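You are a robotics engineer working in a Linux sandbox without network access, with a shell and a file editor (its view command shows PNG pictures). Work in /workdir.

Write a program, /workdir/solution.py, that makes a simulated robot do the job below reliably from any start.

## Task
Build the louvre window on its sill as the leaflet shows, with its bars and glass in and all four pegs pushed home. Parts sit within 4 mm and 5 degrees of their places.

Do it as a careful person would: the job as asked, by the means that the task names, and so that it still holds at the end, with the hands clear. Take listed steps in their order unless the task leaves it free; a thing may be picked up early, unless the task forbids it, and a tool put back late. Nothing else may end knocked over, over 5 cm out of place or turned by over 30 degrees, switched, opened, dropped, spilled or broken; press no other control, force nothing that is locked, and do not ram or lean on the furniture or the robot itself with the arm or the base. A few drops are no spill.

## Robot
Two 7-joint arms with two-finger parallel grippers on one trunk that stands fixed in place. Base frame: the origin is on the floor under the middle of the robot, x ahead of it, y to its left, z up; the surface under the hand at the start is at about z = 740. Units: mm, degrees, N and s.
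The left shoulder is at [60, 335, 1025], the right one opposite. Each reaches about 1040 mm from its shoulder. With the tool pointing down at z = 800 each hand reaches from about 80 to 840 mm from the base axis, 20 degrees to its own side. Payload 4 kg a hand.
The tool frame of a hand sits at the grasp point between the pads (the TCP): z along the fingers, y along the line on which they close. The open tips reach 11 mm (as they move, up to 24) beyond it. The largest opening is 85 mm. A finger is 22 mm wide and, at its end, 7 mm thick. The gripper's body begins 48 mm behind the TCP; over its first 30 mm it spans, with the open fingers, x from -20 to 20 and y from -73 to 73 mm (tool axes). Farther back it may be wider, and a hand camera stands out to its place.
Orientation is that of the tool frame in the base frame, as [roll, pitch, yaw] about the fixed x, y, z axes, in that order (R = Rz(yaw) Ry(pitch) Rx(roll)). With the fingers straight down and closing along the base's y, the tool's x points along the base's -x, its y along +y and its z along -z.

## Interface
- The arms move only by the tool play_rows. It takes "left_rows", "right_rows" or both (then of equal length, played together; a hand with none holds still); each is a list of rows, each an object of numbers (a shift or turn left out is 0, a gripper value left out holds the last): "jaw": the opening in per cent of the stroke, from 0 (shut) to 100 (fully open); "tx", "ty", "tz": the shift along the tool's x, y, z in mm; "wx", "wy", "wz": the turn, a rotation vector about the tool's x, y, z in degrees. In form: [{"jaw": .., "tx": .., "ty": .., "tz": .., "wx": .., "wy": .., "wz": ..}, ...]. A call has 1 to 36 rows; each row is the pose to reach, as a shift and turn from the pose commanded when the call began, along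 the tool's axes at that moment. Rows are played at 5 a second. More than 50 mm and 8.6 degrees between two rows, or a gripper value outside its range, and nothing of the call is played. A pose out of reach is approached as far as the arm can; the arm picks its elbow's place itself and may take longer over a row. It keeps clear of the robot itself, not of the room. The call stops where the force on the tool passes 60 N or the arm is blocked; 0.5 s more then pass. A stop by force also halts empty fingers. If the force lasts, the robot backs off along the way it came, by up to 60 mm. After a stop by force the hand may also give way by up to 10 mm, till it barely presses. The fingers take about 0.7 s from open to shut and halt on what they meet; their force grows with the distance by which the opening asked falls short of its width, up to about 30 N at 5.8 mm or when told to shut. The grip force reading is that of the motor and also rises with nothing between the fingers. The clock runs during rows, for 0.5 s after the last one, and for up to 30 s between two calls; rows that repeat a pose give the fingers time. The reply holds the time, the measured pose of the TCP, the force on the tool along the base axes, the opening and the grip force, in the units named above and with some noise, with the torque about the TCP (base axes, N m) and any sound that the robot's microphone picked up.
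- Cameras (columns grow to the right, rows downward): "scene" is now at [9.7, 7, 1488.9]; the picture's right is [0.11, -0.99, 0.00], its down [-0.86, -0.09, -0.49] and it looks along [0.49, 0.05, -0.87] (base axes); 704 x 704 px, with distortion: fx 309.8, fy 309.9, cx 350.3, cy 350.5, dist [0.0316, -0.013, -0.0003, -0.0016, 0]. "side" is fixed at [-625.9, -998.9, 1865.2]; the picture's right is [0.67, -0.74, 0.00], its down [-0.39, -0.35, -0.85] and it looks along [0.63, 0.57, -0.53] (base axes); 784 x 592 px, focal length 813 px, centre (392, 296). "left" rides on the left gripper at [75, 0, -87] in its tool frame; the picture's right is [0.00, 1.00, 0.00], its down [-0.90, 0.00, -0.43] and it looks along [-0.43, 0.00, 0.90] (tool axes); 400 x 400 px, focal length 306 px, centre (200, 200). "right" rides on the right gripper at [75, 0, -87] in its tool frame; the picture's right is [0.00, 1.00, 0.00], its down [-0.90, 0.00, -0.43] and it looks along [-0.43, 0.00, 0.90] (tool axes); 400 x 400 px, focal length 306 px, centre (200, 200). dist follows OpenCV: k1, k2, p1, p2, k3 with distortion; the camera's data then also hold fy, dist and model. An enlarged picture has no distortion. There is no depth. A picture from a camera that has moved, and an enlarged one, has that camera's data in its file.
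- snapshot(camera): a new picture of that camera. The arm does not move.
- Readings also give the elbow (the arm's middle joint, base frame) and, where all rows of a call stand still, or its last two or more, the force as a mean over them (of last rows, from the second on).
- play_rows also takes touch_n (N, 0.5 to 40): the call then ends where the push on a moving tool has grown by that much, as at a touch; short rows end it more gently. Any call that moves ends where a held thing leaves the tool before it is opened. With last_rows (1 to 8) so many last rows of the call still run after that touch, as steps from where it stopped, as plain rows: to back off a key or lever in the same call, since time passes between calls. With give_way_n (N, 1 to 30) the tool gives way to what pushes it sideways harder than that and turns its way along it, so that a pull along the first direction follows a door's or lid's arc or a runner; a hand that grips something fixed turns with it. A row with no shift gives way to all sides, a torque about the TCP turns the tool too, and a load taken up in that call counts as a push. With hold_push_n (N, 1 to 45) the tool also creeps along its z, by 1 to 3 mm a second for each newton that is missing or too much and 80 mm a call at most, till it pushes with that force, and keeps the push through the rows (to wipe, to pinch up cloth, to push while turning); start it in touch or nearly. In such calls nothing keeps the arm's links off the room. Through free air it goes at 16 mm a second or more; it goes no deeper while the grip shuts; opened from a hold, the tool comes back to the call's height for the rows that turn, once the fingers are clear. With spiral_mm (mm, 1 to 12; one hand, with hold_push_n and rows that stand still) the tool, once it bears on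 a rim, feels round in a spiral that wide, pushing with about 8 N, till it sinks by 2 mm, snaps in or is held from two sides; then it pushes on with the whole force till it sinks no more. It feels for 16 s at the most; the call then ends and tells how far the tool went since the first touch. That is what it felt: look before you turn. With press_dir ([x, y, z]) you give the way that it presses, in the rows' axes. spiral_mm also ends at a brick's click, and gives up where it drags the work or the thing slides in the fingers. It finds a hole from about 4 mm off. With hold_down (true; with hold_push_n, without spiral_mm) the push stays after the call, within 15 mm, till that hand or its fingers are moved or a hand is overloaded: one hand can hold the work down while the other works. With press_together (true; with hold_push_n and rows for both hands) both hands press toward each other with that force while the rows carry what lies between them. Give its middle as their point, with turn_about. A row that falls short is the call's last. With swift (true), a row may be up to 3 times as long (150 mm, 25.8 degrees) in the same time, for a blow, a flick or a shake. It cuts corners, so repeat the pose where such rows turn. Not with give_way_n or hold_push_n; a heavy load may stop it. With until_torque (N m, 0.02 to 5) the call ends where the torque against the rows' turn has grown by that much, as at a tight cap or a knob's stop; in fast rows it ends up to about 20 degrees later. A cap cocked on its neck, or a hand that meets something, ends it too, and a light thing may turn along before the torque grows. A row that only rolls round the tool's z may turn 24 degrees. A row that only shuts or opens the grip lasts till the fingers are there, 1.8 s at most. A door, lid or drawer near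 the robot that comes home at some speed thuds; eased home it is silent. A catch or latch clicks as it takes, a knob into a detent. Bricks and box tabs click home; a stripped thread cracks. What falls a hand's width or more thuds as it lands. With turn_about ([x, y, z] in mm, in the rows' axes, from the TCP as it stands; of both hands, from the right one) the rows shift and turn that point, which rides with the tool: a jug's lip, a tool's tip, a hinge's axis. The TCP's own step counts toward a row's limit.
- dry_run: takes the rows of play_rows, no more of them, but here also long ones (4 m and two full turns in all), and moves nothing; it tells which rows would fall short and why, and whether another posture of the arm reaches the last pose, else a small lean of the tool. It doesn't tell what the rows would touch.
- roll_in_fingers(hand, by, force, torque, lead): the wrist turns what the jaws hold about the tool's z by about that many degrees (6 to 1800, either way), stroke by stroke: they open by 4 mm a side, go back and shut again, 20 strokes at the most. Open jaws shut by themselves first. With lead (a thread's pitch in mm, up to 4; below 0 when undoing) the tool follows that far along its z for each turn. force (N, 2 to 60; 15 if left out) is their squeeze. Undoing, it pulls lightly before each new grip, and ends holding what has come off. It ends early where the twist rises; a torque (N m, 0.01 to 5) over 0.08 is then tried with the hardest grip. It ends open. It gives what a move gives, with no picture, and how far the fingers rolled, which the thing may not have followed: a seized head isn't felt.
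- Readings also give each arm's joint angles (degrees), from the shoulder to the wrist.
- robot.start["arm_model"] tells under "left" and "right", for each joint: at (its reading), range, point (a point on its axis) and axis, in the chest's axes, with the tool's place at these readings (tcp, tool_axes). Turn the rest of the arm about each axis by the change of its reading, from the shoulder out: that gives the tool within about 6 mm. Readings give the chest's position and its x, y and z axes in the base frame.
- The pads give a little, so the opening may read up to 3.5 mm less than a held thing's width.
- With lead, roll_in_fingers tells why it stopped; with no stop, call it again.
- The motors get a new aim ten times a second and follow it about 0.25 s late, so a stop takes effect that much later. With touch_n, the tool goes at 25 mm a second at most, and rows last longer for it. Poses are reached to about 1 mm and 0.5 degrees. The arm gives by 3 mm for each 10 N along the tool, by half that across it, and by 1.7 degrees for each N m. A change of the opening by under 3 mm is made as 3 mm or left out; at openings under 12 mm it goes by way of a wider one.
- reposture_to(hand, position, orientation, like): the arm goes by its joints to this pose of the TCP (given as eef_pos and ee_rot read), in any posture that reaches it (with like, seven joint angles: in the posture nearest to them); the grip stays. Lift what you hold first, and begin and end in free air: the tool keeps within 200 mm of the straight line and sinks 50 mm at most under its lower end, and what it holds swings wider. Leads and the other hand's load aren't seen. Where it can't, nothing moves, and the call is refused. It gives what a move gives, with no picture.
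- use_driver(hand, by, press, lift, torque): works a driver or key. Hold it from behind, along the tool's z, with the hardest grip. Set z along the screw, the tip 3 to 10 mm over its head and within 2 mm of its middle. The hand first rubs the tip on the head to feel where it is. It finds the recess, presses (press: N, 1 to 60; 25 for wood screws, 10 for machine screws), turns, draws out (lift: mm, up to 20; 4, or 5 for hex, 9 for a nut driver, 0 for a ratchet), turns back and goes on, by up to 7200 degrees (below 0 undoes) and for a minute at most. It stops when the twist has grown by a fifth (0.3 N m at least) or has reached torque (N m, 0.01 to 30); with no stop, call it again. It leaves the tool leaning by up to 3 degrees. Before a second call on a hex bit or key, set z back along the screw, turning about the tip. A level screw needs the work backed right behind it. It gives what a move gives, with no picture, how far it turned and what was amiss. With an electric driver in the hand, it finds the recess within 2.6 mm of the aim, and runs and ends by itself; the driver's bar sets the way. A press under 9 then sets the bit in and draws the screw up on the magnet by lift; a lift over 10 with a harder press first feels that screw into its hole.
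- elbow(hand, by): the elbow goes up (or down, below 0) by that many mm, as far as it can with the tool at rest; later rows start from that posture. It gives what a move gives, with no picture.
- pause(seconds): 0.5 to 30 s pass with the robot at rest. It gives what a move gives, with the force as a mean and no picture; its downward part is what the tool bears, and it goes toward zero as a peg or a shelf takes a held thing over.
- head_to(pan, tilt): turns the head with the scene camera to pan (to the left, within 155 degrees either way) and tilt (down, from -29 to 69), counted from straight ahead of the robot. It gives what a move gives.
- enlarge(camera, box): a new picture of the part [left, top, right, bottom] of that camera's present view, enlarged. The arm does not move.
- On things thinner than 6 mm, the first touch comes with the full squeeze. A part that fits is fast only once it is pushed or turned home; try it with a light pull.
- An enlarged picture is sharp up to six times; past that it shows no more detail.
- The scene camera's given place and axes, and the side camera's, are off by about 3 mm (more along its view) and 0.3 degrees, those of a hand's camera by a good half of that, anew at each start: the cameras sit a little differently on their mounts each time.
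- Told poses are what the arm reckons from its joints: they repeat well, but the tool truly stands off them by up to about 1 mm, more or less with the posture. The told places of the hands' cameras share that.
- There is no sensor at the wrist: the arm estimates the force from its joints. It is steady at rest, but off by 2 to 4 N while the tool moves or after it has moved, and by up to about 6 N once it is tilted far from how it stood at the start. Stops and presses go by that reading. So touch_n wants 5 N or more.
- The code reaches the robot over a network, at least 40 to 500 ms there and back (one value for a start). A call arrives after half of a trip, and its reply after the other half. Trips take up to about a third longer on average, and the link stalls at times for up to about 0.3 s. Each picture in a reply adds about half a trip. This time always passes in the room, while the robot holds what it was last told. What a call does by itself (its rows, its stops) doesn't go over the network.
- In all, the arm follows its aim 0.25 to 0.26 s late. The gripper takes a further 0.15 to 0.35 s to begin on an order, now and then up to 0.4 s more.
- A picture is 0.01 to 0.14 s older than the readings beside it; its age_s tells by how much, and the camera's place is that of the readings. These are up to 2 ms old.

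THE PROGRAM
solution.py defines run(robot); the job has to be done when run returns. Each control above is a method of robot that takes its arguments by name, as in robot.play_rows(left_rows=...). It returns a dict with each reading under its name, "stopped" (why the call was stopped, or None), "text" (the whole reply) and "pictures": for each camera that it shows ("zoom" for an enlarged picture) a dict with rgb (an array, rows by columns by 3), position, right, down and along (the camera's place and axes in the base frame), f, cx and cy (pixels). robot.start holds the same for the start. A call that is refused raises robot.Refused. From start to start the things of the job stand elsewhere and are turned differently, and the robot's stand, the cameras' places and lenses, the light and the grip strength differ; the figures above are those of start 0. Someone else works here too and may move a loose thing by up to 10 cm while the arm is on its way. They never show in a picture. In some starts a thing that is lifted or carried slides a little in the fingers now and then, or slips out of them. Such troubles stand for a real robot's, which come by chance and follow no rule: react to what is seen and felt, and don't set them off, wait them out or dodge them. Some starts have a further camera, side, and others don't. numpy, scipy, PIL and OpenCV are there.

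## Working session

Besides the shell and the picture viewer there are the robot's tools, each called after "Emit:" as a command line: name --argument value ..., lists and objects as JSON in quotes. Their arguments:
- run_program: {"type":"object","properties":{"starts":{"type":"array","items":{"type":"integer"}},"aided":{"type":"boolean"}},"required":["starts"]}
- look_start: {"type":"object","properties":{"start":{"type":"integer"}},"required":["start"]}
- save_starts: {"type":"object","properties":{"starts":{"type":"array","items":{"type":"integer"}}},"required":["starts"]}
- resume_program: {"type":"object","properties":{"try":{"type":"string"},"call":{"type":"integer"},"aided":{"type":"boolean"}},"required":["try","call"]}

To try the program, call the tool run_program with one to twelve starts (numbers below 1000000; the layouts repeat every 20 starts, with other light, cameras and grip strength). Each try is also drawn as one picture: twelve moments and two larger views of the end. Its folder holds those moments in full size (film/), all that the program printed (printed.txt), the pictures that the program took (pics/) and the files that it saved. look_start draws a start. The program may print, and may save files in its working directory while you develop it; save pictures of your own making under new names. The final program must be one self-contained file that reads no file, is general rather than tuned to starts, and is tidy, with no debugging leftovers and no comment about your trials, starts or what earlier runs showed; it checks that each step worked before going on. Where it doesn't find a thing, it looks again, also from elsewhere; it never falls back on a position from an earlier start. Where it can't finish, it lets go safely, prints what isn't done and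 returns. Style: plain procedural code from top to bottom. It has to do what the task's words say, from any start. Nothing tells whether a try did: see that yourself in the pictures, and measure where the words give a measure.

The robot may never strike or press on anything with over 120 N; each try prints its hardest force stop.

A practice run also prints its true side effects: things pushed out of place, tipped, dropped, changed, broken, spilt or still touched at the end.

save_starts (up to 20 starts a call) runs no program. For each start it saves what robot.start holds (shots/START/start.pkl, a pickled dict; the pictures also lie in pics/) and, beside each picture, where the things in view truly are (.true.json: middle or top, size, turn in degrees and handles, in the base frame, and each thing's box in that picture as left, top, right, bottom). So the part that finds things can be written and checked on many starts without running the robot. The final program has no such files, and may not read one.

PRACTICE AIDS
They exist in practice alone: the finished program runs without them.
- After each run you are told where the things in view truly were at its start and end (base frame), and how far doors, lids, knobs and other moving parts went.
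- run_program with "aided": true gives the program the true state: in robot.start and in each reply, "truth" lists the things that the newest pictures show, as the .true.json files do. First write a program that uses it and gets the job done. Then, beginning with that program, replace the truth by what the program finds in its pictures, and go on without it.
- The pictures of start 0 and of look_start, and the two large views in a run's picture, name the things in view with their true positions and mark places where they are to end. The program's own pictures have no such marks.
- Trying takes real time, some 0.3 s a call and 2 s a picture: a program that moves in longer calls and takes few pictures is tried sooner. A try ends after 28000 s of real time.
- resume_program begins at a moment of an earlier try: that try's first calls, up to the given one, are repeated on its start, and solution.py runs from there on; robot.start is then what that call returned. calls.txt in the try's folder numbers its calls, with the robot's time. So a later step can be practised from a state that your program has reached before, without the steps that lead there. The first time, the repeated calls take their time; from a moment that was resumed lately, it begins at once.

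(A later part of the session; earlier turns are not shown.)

```bash
cd /workdir && ls dev && cat build.sh && wc -l dev/*.py && cat dev/10_head.py dev/20_vision.py
```

```text
10_head.py
20_vision.py
30_motion.py
40_find.py
50_handle.py
60_steps.py
90_run.py
base0.py
dbg.py
ik.py
lay.py
off.py
old1
t1.py
t10.py
t2.py
t3.py
t4.py
t5.py
t6.py
t7.py
t8.py
t9.py
tools.py
#!/bin/bash
# build.sh [run-file] -> dev solution ; build.sh final -> tidy solution
cd /workdir
if [ "$1" = final ]; then cat dev/[1-8]0_*.py dev/90_run.py | grep -v '#D$' > solution.py
else cat dev/[1-8]0_*.py dev/dbg.py ${1:-dev/90_run.py} > solution.py; fi
python -m py_compile solution.py && wc -l solution.py
  226 dev/10_head.py
  301 dev/20_vision.py
  117 dev/30_motion.py
  117 dev/40_find.py
  110 dev/50_handle.py
  144 dev/60_steps.py
   30 dev/90_run.py
   47 dev/base0.py
   61 dev/dbg.py
   50 dev/ik.py
    7 dev/lay.py
   73 dev/off.py
   27 dev/t1.py
   22 dev/t10.py
   47 dev/t2.py
   37 dev/t3.py
   18 dev/t4.py
   10 dev/t5.py
   30 dev/t6.py
   13 dev/t7.py
    8 dev/t8.py
   16 dev/t9.py
   65 dev/tools.py
 1576 total
"""Builds the louvre window: bars, jambs, sill pegs, glass blades, head rail, head pegs.

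Every part has an outline model that is fitted to the edges in the pictures: where it
lies, again in the fingers just before it goes in, and once more where it ends.
Poses are 4 x 4 matrices in the base frame, in mm. The sill's frame has its origin in the
middle of its top, x away from the robot, y along the sill and z up.
"""
import cv2
import numpy as np
from scipy.spatial.transform import Rotation

TABLE = 740.0
CLEAR = 1090.0                      # an empty hand at this height passes over everything
UP = np.array([0.0, 0.0, 1.0])
HANDS = ("left", "right")
SHOULDER = {"left": np.array([60.0, 335.0, 1025.0]), "right": np.array([60.0, -335.0, 1025.0])}
PARKED = {"left": [-19.0, 12.0, -10.0, 68.0, 2.0, 100.0, 160.0], "right": [-29.0, 14.0, -25.0, 67.0, 6.0, 100.0, 156.0]}
WRIST = 309.5                       # from the grasp point back to the wrist

FRAME_X = -33.0                     # the plane of the jambs and the head rail, on the sill
JAMB_Y = 139.0
BAR_X, BAR_PITCH = -13.0, 44.0
BAR_LENGTH, BAR_DEPTH = 254.0, 30.0
JAMB_HEIGHT, TENON = 210.0, 29.0
CLIP_LEAN, CLIP_PITCH, CLIP_DEPTH = 30.0, 66.0, 63.5
PEG_HEAD, PEG_SHAFT, PEG_ROOM = 16.0, 50.0, 105.0
ROLLS = (0, -10, 10, -19, 19, -27, 27)  # how far the hand may be rolled about a peg

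# Slack: how far a thing may be off, along and about its own axes (mm, degrees).
ON_TABLE = (10, 10, 0, 0, 0, 5)
IN_FINGERS = (4, 1, 5, 0.7, 3, 0.7)
LENS = (1, 1, 1, 0.1, 0.1, 0.1)

GAMMA = 1.8
# Colours, as log(red / green) and log(blue / green) beyond those of the table.
TINT = {"wood": (0.95, -0.3), "beech": (0.48, -0.13), "glass": (0.1, 0.19)}

job = {}                            # the robot, its last readings, its cameras and the parts


class Trouble(Exception):
    """A step that could not be done."""


class Astray(Trouble):
    """A part has left the fingers, or is not where it was put."""


# ---------------------------------------------------------------- geometry

def shift(x=0.0, y=0.0, z=0.0):
    pose = np.eye(4)
    pose[:3, 3] = x, y, z
    return pose


def turn(axis, degrees):
    pose = np.eye(4)
    pose[:3, :3] = Rotation.from_euler(axis, degrees, degrees=True).as_matrix()
    return pose


def from_twist(twist):
    """The pose for a shift (mm) and a rotation vector (degrees)."""
    pose = shift(*twist[:3])
    pose[:3, :3] = Rotation.from_rotvec(twist[3:], degrees=True).as_matrix()
    return pose


def between(start, end):
    """The shift and rotation vector that lead from start to end, in the axes of start."""
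    step = inverse(start) @ end
    return np.r_[step[:3, 3], Rotation.from_matrix(step[:3, :3]).as_rotvec(degrees=True)]


def inverse(pose):
    return np.linalg.inv(pose)


def apply(pose, points):
    return np.asarray(points, float) @ pose[:3, :3].T + pose[:3, 3]


def norm(vector):
    return np.linalg.norm(vector, axis=-1)


def yaw_of(pose):
    return np.degrees(np.arctan2(pose[1, 0], pose[0, 0]))


def level(pose):
    """The pose with its place and heading, stood upright."""
    return shift(*pose[:3, 3]) @ turn("z", yaw_of(pose))


def pointing(lean=0.0, spin=0.0):
    """A tool that points down, spun about its axis, its fingers leaning ahead."""
    return turn("y", -lean) @ turn("z", spin) @ turn("y", 180)


# ---------------------------------------------------------------- models of the parts
# A model has solid boxes that hide what lies behind them, sharp edges (points with
# their directions), round pieces whose outline depends on the view, and spots of colour.

def box(low, high, pose=np.eye(4)):
    low, high = np.array(low, float), np.array(high, float)
    return pose @ shift(*(low + high) / 2), np.abs(high - low) / 2


def line(a, b, step=3.0):
    a, b = np.array(a, float), np.array(b, float)
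    count = max(1, int(norm(b - a) / step))
    points = a + np.outer((np.arange(count) + 0.5) / count, b - a)
    return np.hstack([points, np.tile((b - a) / norm(b - a), (count, 1))])


def box_edges(solid, step=3.0):
    pose, half = solid
    edges = []
    for axis in range(3):
        for a, b in ((1, 1), (1, -1), (-1, 1), (-1, -1)):
            ends = np.roll([[-1, a, b], [1, a, b]], axis, axis=1) * half
            edges.append(line(*apply(pose, ends), step))
    return np.vstack(edges)


def rectangle(pose, half_x, half_y, step=2.0):
    corners = apply(pose, [(-half_x, -half_y, 0), (half_x, -half_y, 0), (half_x, half_y, 0), (-half_x, half_y, 0)])
    return np.vstack([line(corners[i - 1], corners[i], step) for i in range(4)])


def ring(pose, radius, count=20):
    angle = np.arange(count) * 2 * np.pi / count
    cos, sin, zero = np.cos(angle), np.sin(angle), np.zeros(count)
    return np.hstack([apply(pose, radius * np.c_[cos, sin, zero]), np.c_[-sin, cos, zero] @ pose[:3, :3].T])


def turned_piece(pose, profile):
    """Points on a round piece; profile lists (z, radius)."""
    return np.vstack([ring(pose @ shift(z=z), radius, 32)[:, :3] for z, radius in profile])


def model(solids, edges=(), rounds=(), spots=(), tint=None):
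    return {"solids": solids, "edges": np.vstack([np.zeros((0, 6)), *edges]), "rounds": rounds,
            "spots": np.vstack([np.zeros((0, 6)), *spots])[:, :3], "tint": tint}


def beam_model(depth, length, height, middle, mortise, bar_radius, peg_z):
    """The sill or the head rail; the origin is in the middle of its top."""
    solid = box((-depth / 2, -length / 2, -height), (depth / 2, length / 2, 0))
    edges = [box_edges(solid, 5.0)]
    for y in (-JAMB_Y, JAMB_Y):
        edges.append(rectangle(shift(middle, y), mortise[0] / 2, mortise[1] / 2))
        edges.append(ring(shift(-depth / 2, y, peg_z) @ turn("y", 90), 4.5, 32))
    for k in range(-2, 3):
        edges.append(ring(shift(middle + BAR_X - FRAME_X, k * BAR_PITCH), bar_radius, 14))
    spots = [rectangle(np.eye(4), depth / 2 - 5, length / 2 - 8, 25.0)]
    return model([solid], edges, spots=spots, tint="wood")


def clip_frame(index):
    """A clip's floor in the jamb's frame: z runs out of its mouth, x across it."""
    return shift(6.8, 0, 7.2 + CLIP_PITCH * index) @ turn("y", -CLIP_LEAN)


def jamb_model(side):
    """The left (side 1) or right (-1) jamb; the origin is in the middle of its lower shoulder."""
    top = JAMB_HEIGHT + TENON
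    solids = [box((-29, -14, 0), (29, 14, JAMB_HEIGHT)),
              box((-9, -14, JAMB_HEIGHT), (9, 14, top - 4)), box((-9, -14, 4 - TENON), (9, 14, 0))]
    solids += [box((-6.4, -14 * side, -3), (6.4, -27.4 * side, CLIP_DEPTH), clip_frame(k)) for k in range(3)]
    edges = [box_edges(solid, step) for solid, step in zip(solids, (4, 2, 2, 5, 5, 5))]
    edges += [rectangle(shift(z=z), 6, 11) for z in (top, -TENON)]
    edges += [ring(shift(-9, 0, z) @ turn("y", 90), 5.0) for z in (JAMB_HEIGHT + 15, -15)]
    spots = [line((-24, 8 * side, 10), (-24, 8 * side, JAMB_HEIGHT - 10), 15), line((0, 0, JAMB_HEIGHT), (0, 0, top - 4))]
    return model(solids, edges, spots=spots, tint="wood")


def bar_model():
    """The origin is at the foot."""
    profile = [(0, 2), (5, 5), (BAR_LENGTH - 5, 5), (BAR_LENGTH, 2)]
    return model([box((-3.6, -3.6, 3), (3.6, 3.6, BAR_LENGTH - 3))], rounds=[turned_piece(np.eye(4), profile)])


def peg_model():
    """The origin is under the head; x runs along the shaft."""
    head = turned_piece(turn("y", 90), [(-PEG_HEAD, 6.2), (0.5 - PEG_HEAD, 7.2), (1.5 - PEG_HEAD, 7.7), (-1, 7.7), (0, 7)])
    shaft = turned_piece(turn("y", 90), [(0, 4.1), (PEG_SHAFT - 6, 4.1), (PEG_SHAFT, 2.5)])
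    solids = [box((-PEG_HEAD, -5.4, -5.4), (0, 5.4, 5.4)), box((0, -2.9, -2.9), (PEG_SHAFT - 4, 2.9, 2.9))]
    return model(solids, rounds=[head, shaft])


def blade_model():
    """The origin is in the middle of the lower edge; y runs along the blade."""
    solid = box((-2.5, -123, 0), (2.5, 123, 76))
    edges = [rectangle(shift(z=76), 2.5, 123, 4.0)]
    edges += [rectangle(shift(0, y, 38) @ turn("x", 90), 2.5, 38) for y in (-123, 123)]
    edges += [line((-2.5, y, 76), (2.5, y, 76), 0.6) for y in (-123, 123)]
    return model([solid], edges, spots=[line((0, -122, 76), (0, 122, 76), 6)], tint="glass")


def block_model(length, width, height):
    """A beech holder; the origin is in the middle of its top."""
    solid = box((-length / 2, -width / 2, -height), (length / 2, width / 2, 0))
    spots = [rectangle(np.eye(4), length / 2 - 6, width / 2 - 6, 15.0)]
    return model([solid], [box_edges(solid)], spots=spots, tint="beech")


def new_part(name, shape, pose, holder=None):
    """A thing of the job. One that has a holder goes where that goes, and is given in its frame."""
    part = {"name": name, "model": shape, "holder": holder, "pose": holder["pose"] @ pose if holder else pose}
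    job["parts"].append(part)
    return part


def contents(holder):
    return [part for part in job["parts"] if part["holder"] is holder]


def relocate(thing, pose, apart=()):
    """Notes a thing's new pose, and with it those of what it holds, but for the parts listed."""
    for part in contents(thing):
        if not any(part is other for other in apart):
            part["pose"] = pose @ inverse(thing["pose"]) @ part["pose"]
    thing["pose"] = pose

# ---------------------------------------------------------------- pictures

def lens_pose(camera):
    """Where a camera is told to be now."""
    return job["scene"]["told"] if camera == "scene" else tool_pose(camera) @ job[camera]["on_tool"]


def told_pose(picture):
    pose = shift(*picture["position"])
    pose[:3, :3] = Rotation.from_matrix(np.c_[picture["right"], picture["down"], picture["along"]]).as_matrix()
    return pose


def develop(rgb):
    """Linear light, in which edges lie true, and log brightness, in which shadows matter little."""
    rgb = rgb.astype(np.float32)
    shade = np.log(cv2.GaussianBlur(rgb, (0, 0), 1.0) + 12)
    slopes = [cv2.Sobel(shade, cv2.CV_32F, *way) / 8 for way in ((1, 0), (0, 1))]
    return {"light": cv2.GaussianBlur((rgb + 12) ** GAMMA, (0, 0), 0.8), "size": len(rgb), "slopes": slopes,
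            "tints": shade[..., ::2] - shade[..., 1:2],
            "grain": max(0.002, float(np.median(norm(slopes[0][::3, ::3]))))}


def set_up_cameras():
    for camera in ("scene",) + HANDS:
        picture = job["last"]["pictures"][camera]
        job[camera] = {"told": told_pose(picture), "f": picture["f"], "size": picture["rgb"].shape[0],
                       "centre": np.array([picture["cx"], picture["cy"]]), "mount": np.eye(4)}
        if camera in HANDS:
            tool = tool_pose(camera)
            job[camera].update(pose=tool, model=model([]), on_tool=inverse(tool) @ told_pose(picture))


def arm_solids(hand, own_camera):
    """Rough boxes round an arm, to know what it hides."""
    tool, half = tool_pose(hand), job["last"][hand + "_width"] / 2
    solids = []
    for side in (-1, 1):
        solids.append(box((-11.5, side * half, -30), (11.5, side * (half + 8), finger_reach(2 * half) + 0.5), tool))
        solids.append(box((-18, side * (half + 2), -80), (18, side * (half + 36), -12), tool))
    if not own_camera:
        solids += [box((-46, -46, -350), (46, 46, -80), tool), box((0, -48, -185), (85, 48, -140), tool),
                   box((20, -20, -140), (100, 20, -80), tool), box((-21, -45 - half, -80), (21, 45 + half, -47), tool)]
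        elbow = np.array(job["last"][hand + "_elbow"])
        for end in (SHOULDER[hand], apply(tool, (0, 0, -310))):
            link = shift(*elbow)
            link[:3, :3] = Rotation.align_vectors([end - elbow], [(0, 0, 1)])[0].as_matrix()
            solids.append(box((-50, -50, -50), (50, 50, norm(end - elbow) + 50), link))
    return solids


def look(camera, points=None, margin=15.0):
    """A picture, enlarged round the given points as far as that shows more."""
    lens = job[camera]
    size, low = lens["size"], np.zeros(2)
    if points is not None:
        seen = apply(inverse(lens_pose(camera) @ lens["mount"]), np.atleast_2d(points))
        depth = np.maximum(seen[:, 2:], 20.0)
        pixels, pad = lens["centre"] + lens["f"] * seen[:, :2] / depth, margin * lens["f"] / depth
        first, last = np.clip((pixels - pad).min(0), 0, size), np.clip((pixels + pad).max(0), 0, size)
        size = np.clip((last - first).max(), size / 6, size)
        low = np.clip((first + last - size) / 2, 0, lens["size"] - size)
    picture = job["robot"].enlarge(camera=camera, box=[float(v) for v in (*low, *(low + size))])["pictures"]["zoom"]
    view = {"camera": camera, "told": told_pose(picture), "f": picture["f"], **develop(picture["rgb"]),
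            "centre": np.array([picture["cx"], picture["cy"]]),
            "arms": [solid for hand in HANDS for solid in arm_solids(hand, hand == camera)]}
    view["pose"] = view["told"] @ lens["mount"]
    if "table" not in lens:
        colours = view["tints"].reshape(-1, 2)
        lens["table"] = np.median(colours[colours[:, 0] < np.percentile(colours[:, 0], 8) + 0.1], axis=0)
    return view


def project(view, points):
    seen = apply(inverse(view["pose"]), points)
    return view["centre"] + view["f"] * seen[..., :2] / np.maximum(seen[..., 2:], 1.0)


def sample(image, pixels):
    pixels = (pixels - 0.5).astype(np.float32)
    return cv2.remap(image, pixels[..., 0], pixels[..., 1], cv2.INTER_LINEAR, borderMode=cv2.BORDER_REPLICATE)


def hidden(points, eye, solids):
    """Which points lie in or behind one of the boxes."""
    covered = np.zeros(len(points), bool)
    for pose, half in solids:
        start = (points - pose[:3, 3]) @ pose[:3, :3]
        ray = (eye - pose[:3, 3]) @ pose[:3, :3] - start + 1e-9
        near, far = (-half + 0.05 - start) / ray, (half - 0.05 - start) / ray
        enter, leave = np.minimum(near, far).max(1), np.maximum(near, far).min(1)
        covered |= (enter < leave) & (leave > 0) & (enter < 1)
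    return covered


def solids_of(part):
    return [(part["pose"] @ pose, half) for pose, half in part["model"]["solids"]]


def members(thing):
    """A hand or a rack that has no model of its own is known by what it holds."""
    return [thing] if thing["model"]["solids"] else contents(thing)


def corners(thing):
    signs = np.array(np.meshgrid(*[(-1, 1)] * 3)).reshape(3, -1).T
    return np.vstack([apply(pose, signs * half) for part in members(thing) for pose, half in solids_of(part)])


def outline(view, thing, alone=False):
    """The edges that the view should show, in the thing's frame.

    For a thing taken alone, only itself and its contents count as hiding them.
    """
    others = [thing] + contents(thing) if alone else job["parts"]
    cover = [solid for part in others if part["model"]["tint"] != "glass" for solid in solids_of(part)]
    found = [np.zeros((0, 6))]
    for part in members(thing):
        edges = [part["model"]["edges"]]
        for cloud in part["model"]["rounds"]:
            pixels = project(view, apply(part["pose"], cloud)).astype(np.float32)
            hull = cloud[cv2.convexHull(pixels, returnPoints=False)[:, 0]]
            edges += [line(hull[i - 1], hull[i], 2.5) for i in range(len(hull))]
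        edges = np.vstack(edges)
        if not alone:
            pixels = project(view, apply(part["pose"], edges[:, :3]))
            edges = edges[((pixels > 4) & (pixels < view["size"] - 4)).all(1)]
        solids = cover + solids_of(part) + ([] if alone else view["arms"])
        edges = edges[~hidden(apply(part["pose"], edges[:, :3]), view["pose"][:3, 3], solids)]
        seat = inverse(thing["pose"]) @ part["pose"]
        found.append(np.c_[apply(seat, edges[:, :3]), edges[:, 3:] @ seat[:3, :3].T])
    return np.vstack(found)


def match_edges(view, part, reach):
    """Looks to both sides of the part's outline for the picture's edges, reach mm far.

    Gives the outline's points in the part's frame, the way in space that each is measured
    along, and how far that way the picture's edge lies (nan where there is none).
    """
    edges = outline(view, part)
    if len(edges) == 0:
        return np.zeros((0, 3)), np.zeros((0, 3)), np.zeros(0)
    points = apply(part["pose"], edges[:, :3])
    pixels = project(view, points)
    along = project(view, points + 0.1 * edges[:, 3:] @ part["pose"][:3, :3].T) - pixels
    along /= norm(along)[:, None] + 1e-9
    across = np.c_[-along[:, 1], along[:, 0]]
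    seen = apply(inverse(view["pose"]), points)
    scale = view["f"] / seen[:, 2]
    width = max(reach * np.median(scale), 2.0)
    steps = np.arange(-np.ceil(width) - 1, np.ceil(width) + 1.1, 0.5)
    grid = pixels[:, None] + steps[None, :, None] * across[:, None]
    profile = sum(sample(view["light"], grid + k * along[:, None]) for k in (-2, 0, 2))
    profile /= GAMMA * np.exp(np.log(profile).mean(1, keepdims=True))
    slope, steps = norm(profile[:, 2:] - profile[:, :-2]), steps[1:-1]
    before, peak, after = slope[:, :-2], slope[:, 1:-1], slope[:, 2:]
    merit = np.sqrt(peak) * ((peak >= before) & (peak > after) & (peak > 3 * view["grain"]))
    merit *= np.exp(-(steps[1:-1] / width) ** 2)
    best = np.arange(len(points)), merit.argmax(1)
    bend = np.minimum(before[best] - 2 * peak[best] + after[best], -1e-9)
    offset = steps[1:-1][best[1]] + 0.25 * (before[best] - after[best]) / bend
    way = np.c_[across, -(across * seen[:, :2]).sum(1) / seen[:, 2]] @ view["pose"][:3, :3].T
    return edges[:, :3], way, np.where(merit[best] > 0, offset / scale, np.nan)


def support(views, part):
    """The share of the part's visible outline that has an edge in the pictures."""
    offsets = np.concatenate([match_edges(view, part, 1.0)[2] for view in views])
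    return np.sum(np.abs(offsets) < 0.8) / max(len(offsets), 20)


def fit(views, free, reach=3.0, mounts=None, expected=None):
    """Moves parts until their outlines lie on the pictures' edges.

    free lists (part, slack), the slack being how far it may be off its present (or expected)
    pose along and about its own axes. mounts gives a slack to cameras. Gives their fitted mounts.
    """
    mounts = mounts or {}
    seats = {view["camera"]: inverse(view["told"]) @ view["pose"] for view in views}
    nodes = [part for part, _ in free] + [{"pose": seats[camera]} for camera in mounts]
    slack = np.concatenate([np.array(s, float) for s in [s for _, s in free] + list(mounts.values())]) + 1e-4
    priors = (expected or [part["pose"] for part, _ in free]) + [job[camera]["mount"] for camera in mounts]
    column = {camera: 6 * (len(free) + i) for i, camera in enumerate(mounts)}
    for reach in np.geomspace(reach, 1.0, 6):
        rows, offsets = [], []
        for view in views:
            for i, (part, _) in enumerate(free):
                points, way, offset = match_edges(view, part, reach)
                found = np.isfinite(offset)
                points, way = points[found], way[found]
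                row = np.zeros((len(points), len(slack)))
                local = way @ part["pose"][:3, :3]
                row[:, 6 * i:6 * i + 6] = np.c_[local, np.radians(np.cross(points, local))]
                if view["camera"] in mounts:
                    seen, local = apply(inverse(view["pose"]) @ part["pose"], points), way @ view["pose"][:3, :3]
                    first = column[view["camera"]]
                    row[:, first:first + 6] = -np.c_[local, np.radians(np.cross(seen, local))]
                rows.append(row)
                offsets.append(offset[found])
        rows, offsets = np.vstack(rows), np.concatenate(offsets)
        drift = np.concatenate([between(prior, node["pose"]) for prior, node in zip(priors, nodes)])
        step = np.zeros(len(slack))
        for spread in reach * np.array([1, 0.5, 0.3, 0.25, 0.25]):
            weighted = rows.T / (1 + ((offsets - rows @ step) / spread) ** 2) ** 2
            step = np.linalg.solve(weighted @ rows + np.diag(slack ** -2), weighted @ offsets - drift / slack ** 2)
        for node, twist in zip(nodes, step.reshape(-1, 6)):
            relocate(node, node["pose"] @ from_twist(twist), apart=nodes)
        for view in views:
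            if view["camera"] in mounts:
                view["pose"] = view["told"] @ nodes[column[view["camera"]] // 6]["pose"]
    return {camera: nodes[first // 6]["pose"] for camera, first in column.items()}


def edge_distances(view):
    """For eight directions, each pixel's distance from the nearest edge of that direction."""
    if "distances" not in view:
        dx, dy = view["slopes"]
        strongest = np.argmax(dx ** 2 + dy ** 2, axis=2)[..., None]
        dx, dy = (np.take_along_axis(slope, strongest, 2)[..., 0] for slope in (dx, dy))
        counts = [np.clip(slope * 20 / view["grain"], -30000, 30000).astype(np.int16) for slope in (dx, dy)]
        edges = cv2.Canny(*counts, 50, 100, L2gradient=True) > 0
        direction = np.arctan2(dy, dx) * 8 / np.pi
        maps = [~(edges & (np.abs((direction - k) % 8 - 4) < 0.9)) for k in range(8)]
        view["distances"] = np.stack([cv2.distanceTransform(m.astype(np.uint8), cv2.DIST_L2, 3) for m in maps])
    return view["distances"]


def rate_poses(view, part, edges, spots, twists, grain):
    """How well the edges and the spots of colour would match the view at each twist of the part."""
    seen_from = inverse(view["pose"]) @ part["pose"]
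    turns = (seen_from[:3, :3] @ Rotation.from_rotvec(twists[:, 3:], degrees=True).as_matrix()).astype(np.float32)
    origins = apply(seen_from, twists[:, :3]).astype(np.float32)[:, :, None]

    def locate(points):
        seen = turns @ points.T.astype(np.float32) + origins
        scale = np.float32(view["f"]) / np.maximum(seen[:, 2], 1)
        u, v = seen[:, 0] * scale + np.float32(view["centre"][0]), seen[:, 1] * scale + np.float32(view["centre"][1])
        inside = (u > 0) & (v > 0) & (u < view["size"]) & (v < view["size"])
        return u, v, (v.astype(int) * inside, u.astype(int) * inside), inside, scale

    u, v, pixel, inside, scale = locate(edges[:, :3])
    u2, v2 = locate(edges[:, :3] + edges[:, 3:])[:2]
    direction = np.rint(np.arctan2(v2 - v, u2 - u) * (8 / np.pi)).astype(int) % 8
    distance = edge_distances(view)[(direction, *pixel)] / (grain * scale + 1)
    rating = (np.maximum(1 - distance, 0) * inside).mean(1)
    for tint, points in spots.items():
        _, _, pixel, inside, _ = locate(points)
        rating *= 0.2 + 0.8 * (likeness(view, tint)[pixel] * inside).mean(1)
    return rating


def likeness(view, tint):
    """How much each pixel has that colour, from 0 to 1."""
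    if tint not in view:
        off = view["tints"] - job[view["camera"]]["table"] - TINT[tint]
        view[tint] = np.exp(-(norm(off) / (0.1 + 0.25 * norm(TINT[tint]))) ** 4)
    return view[tint]


def search(views, thing, span):
    """Moves the thing to its best match within span, along and about its own axes."""
    random, span = np.random.default_rng(0), np.array(span, float)
    wide = span[:3].max() > 30
    shown = [(view, outline(view, thing, alone=wide)) for view in views]
    shown = [(view, random.permutation(edges)[:160], len(edges)) for view, edges in shown if len(edges) > 5]
    if not shown:
        return
    spots = {}
    if wide and members(thing)[0]["model"]["tint"]:
        points = [apply(inverse(thing["pose"]) @ part["pose"], part["model"]["spots"]) for part in members(thing)]
        spots[members(thing)[0]["model"]["tint"]] = random.permutation(np.vstack(points))[:40]
    points = np.vstack([edges for _, edges, _ in shown])[:, :3]
    levers = np.r_[1, 1, 1, [np.radians(norm(np.delete(points, axis, 1)).max()) for axis in range(3)]]
    twists = random.uniform(-span, span, (40000 if wide else 3000, 6))
    twists[0] = 0
    for grain in (12, 6, 3, 1.5) if wide else (5, 2.5, 1.2):
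        rating = sum(count * np.concatenate([rate_poses(view, thing, edges, spots, twists[i:i + 4000], grain)
                                             for i in range(0, len(twists), 4000)]) for view, edges, count in shown)
        best = twists[np.argsort(-rating)[:100]]
        jitter = random.normal(0, grain / 3, (3000, 6)) / levers
        twists = np.clip(np.vstack([best, np.repeat(best, 30, axis=0) + jitter]), -span, span)
    relocate(thing, thing["pose"] @ from_twist(best[0]))


def measure(views, thing, span, slack):
    """Finds a thing's pose within span of where it is expected. Gives the share of its outline that is seen there."""
    expected = thing["pose"]
    search(views, thing, span)
    fit(views, [(thing, slack)], 2.0, expected=[expected])
    return support(views, thing)


def align(view, anchor, span):
    """Roughly corrects a view's pose, so that it shows the anchor where that is known to be."""
    pose = anchor["pose"]
    if len(outline(view, anchor)) >= 15:
        search([view], anchor, span)
        view["pose"] = pose @ inverse(anchor["pose"]) @ view["pose"]
        relocate(anchor, pose)
```

```bash
cd /workdir && cat dev/30_motion.py dev/40_find.py
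```

```text
# ---------------------------------------------------------------- motion

def tool_pose(hand):
    pose = shift(*job["last"][hand + "_eef_pos"])
    pose[:3, :3] = Rotation.from_euler("xyz", job["last"][hand + "_ee_rot"], degrees=True).as_matrix()
    return pose


def finger_reach(opening):
    """How far the finger tips lie beyond the grasp point."""
    return 24 - 57 * (1 - np.sqrt(1 - (opening / 114 - 0.1) ** 2))


def call(control, **arguments):
    """Works a control of the robot, and makes sure that the hands still hold their parts."""
    reply = getattr(job["robot"], control)(**arguments)
    job["last"] = {**job["last"], **reply}
    for hand in HANDS:
        relocate(job[hand], tool_pose(hand))
        for part in contents(job[hand]):
            if reply[hand + "_width"] < job[hand]["width"] - 3:
                part["holder"] = None
                raise Astray("the %s slipped out of the fingers" % part["name"])
    return reply


def path(start, poses, stride):
    """Even steps along straight legs through the poses, with a rest at each corner."""
    steps = []
    for pose in poses:
        twist = between(start, pose)
        count = int(np.ceil(max(norm(twist[:3]) / stride, norm(twist[3:]) / 7.5)))
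        steps += [start @ from_twist(twist * (i + 1) / count) for i in range(count)] + [pose]
        start = pose
    return steps


def play(hand, start, steps, opening=None, **options):
    """Plays the steps as rows. Tells whether they ran to their end."""
    while steps:
        batch, steps = steps[:36], steps[36:]
        rows = [dict(zip(("tx", "ty", "tz", "wx", "wy", "wz"), map(float, between(start, step)))) for step in batch]
        if opening is not None:
            rows = [{**row, "jaw": float(min(opening / 0.85, 100))} for row in rows]
        if call("play_rows", **{hand + "_rows": rows}, **options)["stopped"]:
            call("pause", seconds=0.5)
            return False
        start = batch[-1]
    return True


def move(hand, *poses, stride=40.0, opening=None):
    """Moves the tool through free air, by way of the poses."""
    done = play(hand, tool_pose(hand), path(tool_pose(hand), poses, stride), opening)
    if norm(between(poses[-1], tool_pose(hand))) > 3: note("SHORT", hand, fmt(between(poses[-1], tool_pose(hand))), job["last"][hand + "_joint angles"])  #D
    if not done or norm(between(poses[-1], tool_pose(hand))) > 15:
        raise Trouble("the %s arm did not get where it was sent" % hand)


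def feel(hand, goal, force, stride=2.0):
    """Moves the tool until it meets something. Tells whether it reached the goal first."""
    return play(hand, tool_pose(hand), path(tool_pose(hand), [goal], stride), touch_n=force)


def wiggle(hand, way, radius):
    """Moves the tool in small circles while it presses lightly along the way."""
    start = tool_pose(hand)
    way = way @ start[:3, :3]
    axes = Rotation.align_vectors([way], [UP])[0].as_matrix()
    circles = [(min(i, 24 - i, 3) / 3 * radius, i * np.pi / 6) for i in range(1, 25)]
    steps = [start @ shift(*axes @ (r * np.cos(angle), r * np.sin(angle), 0)) for r, angle in circles]
    play(hand, start, steps, hold_push_n=6, press_dir=way.tolist())


def set_jaws(hand, opening):
    """Opens or shuts the fingers to that many mm, and gives their opening."""
    call("play_rows", **{hand + "_rows": [{"jaw": float(min(opening / 0.85, 100))}] * 2})
    return job["last"][hand + "_width"]


def raised(pose, by):
    return shift(z=by) @ pose


def at_height(pose, z):
    return raised(pose, z - pose[2, 3])


def travel(hand, goal, opening=None, height=CLEAR):
    """Goes up, over everything on the table, and down to the goal."""
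    start = tool_pose(hand)
    way = [at_height(pose, max(height, pose[2, 3])) for pose in (start, goal)]
    if norm(start[:2, 3] - goal[:2, 3]) < 15 and norm(between(start, goal)[3:]) < 10:
        way = []
    move(hand, *way, goal, opening=opening)


def park():
    """Puts the empty hands out of the way, their elbows out of the head's view."""
    for hand, side in zip(HANDS, (1, -1)):
        if contents(job[hand]):
            continue
        goal = shift(450, 410 * side, 1180) @ pointing(0, 30 * side)
        if norm(between(tool_pose(hand), goal)) > 10:
            travel(hand, goal)
        if side * job["last"][hand + "_elbow"][1] < 320:
            note("reposture", hand, job["last"][hand + "_joint angles"], job["last"][hand + "_elbow"])  #D
            call("reposture_to", hand=hand, position=goal[:3, 3].tolist(), orientation=[180.0, 0.0, side * -150.0],
                 like=PARKED[hand])
            note("    ->", job["last"][hand + "_joint angles"], job["last"][hand + "_elbow"], pp(tool_pose(hand)))  #D


def strain(hand, pose):
    """How far the arm would be stretched or folded beyond its easy reach."""
    reach = norm(apply(pose, (0, 0, -WRIST)) - SHOULDER[hand])
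    return max(255 - reach, reach - 680, 0)

# ---------------------------------------------------------------- finding things

def spot(views, thing, span=(8, 8, 0, 0, 0, 3)):
    """Fits a thing that stands on the table to the views. Tells whether it is there; if not, it keeps its pose."""
    before = thing["pose"]
    there = measure(views, thing, span, ON_TABLE) > 0.55
    note("spot", thing["name"], [v["id"] for v in views], pp(thing["pose"]), fmt(between(before, thing["pose"])), "%.2f" % support(views, thing))  #D
    if not there:
        draw(views, [thing])  #D
        relocate(thing, before)
    return there


def find(thing):
    """Searches the table round a thing with the head's camera and, failing that, with a free hand's."""
    span = (200, 170, 0, 0, 0, 45)
    park()
    region = [corners(thing) + (x, y, 0) for x in (-span[0], span[0]) for y in (-span[1], span[1])]
    if spot([look("scene", np.vstack(region))], thing, span):
        spot([look("scene", corners(thing), 30)], thing)
        return
    x, y = thing["pose"][:2, 3]
    hand, side = ("left", 1) if y > 0 else ("right", -1)
    for ahead in () if contents(job[hand]) else (0, -100, 100):
        travel(hand, shift(x + ahead - 100, y, 1170) @ pointing(0, 15 * side))
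        if spot([look(hand)], thing, span):
            return
    raise Trouble("cannot find the " + thing["name"])


def survey():
    """Finds the sill, the rail and the holders of the other parts, each on its side of the table."""
    sill = new_part("sill", beam_model(124, 370, 40, FRAME_X, (18.8, 28.8), 5.25, -15), shift(550, 30, TABLE + 40))
    rail = new_part("head rail", beam_model(58, 350, 32, 0, (19.6, 29.6), 6.4, -16), shift(450, 30, TABLE + 32))
    rack = new_part("bar rack", block_model(220, 80, 40), shift(520, -220, TABLE + 40))
    block = new_part("peg block", block_model(55, 128, 37), shift(520, -340, TABLE + 37))
    stand = new_part("jamb stand", block_model(220, 80, 40), shift(520, 300, TABLE + 40))
    crate = new_part("rack of glass", model([]), shift(550, 450, TABLE + 10))
    job.update(sill=sill, rail=rail, rack=rack, block=block)
    job["bars"] = [new_part("bar", bar_model(), shift(42 * k, 0, -32), rack) for k in range(-2, 3)]
    job["jambs"] = [new_part("jamb", jamb_model(side), shift(-60 * side), stand) for side in (1, -1)]
    job["blades"] = [new_part("glass blade", blade_model(), shift(0, y) @ turn("z", 90), crate) for y in (-36, 0, 36)]
    for y in (-48, -16, 16, 48):
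        new_part("peg", peg_model(), shift(-27.5, y, -14), block)
    things = [sill, rail, rack, block, stand]
    for thing in things:
        find(thing)
    calibrate(things)
    find(crate)


def calibrate(things):
    """Fits the cameras' mounts, so that all their views agree on the things on the table."""
    sill, rail = things[:2]
    for _ in range(3):
        close = []
        middle = (sill["pose"][:3, 3] + rail["pose"][:3, 3]) / 2
        for hand, side in (("right", -1), ("left", 1)):
            close.append(look(hand))
            for yaw, back, aside, lean in ((-15, 30, 80, 0), (15, 120, 0, 15), (75, 40, 30, 0)):
                move(hand, shift(middle[0] - back, middle[1] + side * aside, CLEAR) @ turn("z", side * yaw) @ pointing(lean))
                close.append(look(hand))
            park()
        far = [look("scene", np.vstack([corners(thing) for thing in group]), 30) for group in (things[:2], things[2:4], things[4:])]
        if fit_mounts(close, far, things):
            return
        for thing in things:
            find(thing)
    raise Trouble("the cameras do not agree on where the things are")


def fit_mounts(close, far, things):
    """Places the things by the hands' views, and the head's camera by the things. Tells whether the views then agree."""
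    free = [(thing, ON_TABLE) for thing in things]
    slack = {hand: (2, 2, 2, 0.2, 0.2, 0.2) for hand in HANDS}
    for thing in things:
        search(close, thing, (25, 25, 0, 0, 0, 2))
    fit(close, free, 6.0, slack)
    align(far[0], things[0], (25, 25, 0, 0, 0, 2))
    for view in far:
        view["pose"] = far[0]["pose"]
    for reach in (5.0, 2.0):
        mounts = fit(close + far, free, reach, {"scene": (3, 3, 6, 0.3, 0.3, 0.3), **slack})
    agreement = [support(views, thing) for views in (close[:4], close[4:], far) for thing in things[:2]]
    for camera, mount in mounts.items(): note("mount", camera, pp(mount))  #D
    for thing in things: note(thing["name"], pp(thing["pose"]), fmt([support([v], thing) for v in close + far], 2))  #D
    note("agreement", fmt(agreement, 2))  #D
    if min(agreement) > 0.7:
        for camera, mount in mounts.items():
            job[camera]["mount"] = mount
    return min(agreement) > 0.7


def view_window():
    """A picture of the window with the arms out of the way, and the sill fitted to it."""
    sill = job["sill"]
    for _ in range(2):
        park()
        views = [look("scene", np.vstack([corners(part) for part in [sill] + contents(sill)]), 20)]
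        if spot(views, sill):
            return views
        find(sill)
    raise Trouble("cannot see the sill")


def inspect(part, seat, play):
    """Looks for a part within play of its seat on the sill. Gives how far it is off, along and about its axes."""
    sill = job["sill"]
    part["holder"] = sill
    relocate(part, sill["pose"] @ seat)
    views = view_window()
    seen = measure(views, part, play, np.array(play) / 2)
    note("inspect", part["name"], views[0]["id"], fmt(between(sill["pose"] @ seat, part["pose"])), "%.2f" % seen); draw(views, [sill, part])  #D
    if seen < 0.55:
        raise Astray("the %s is not in its place" % part["name"])
    return between(sill["pose"] @ seat, part["pose"])
```

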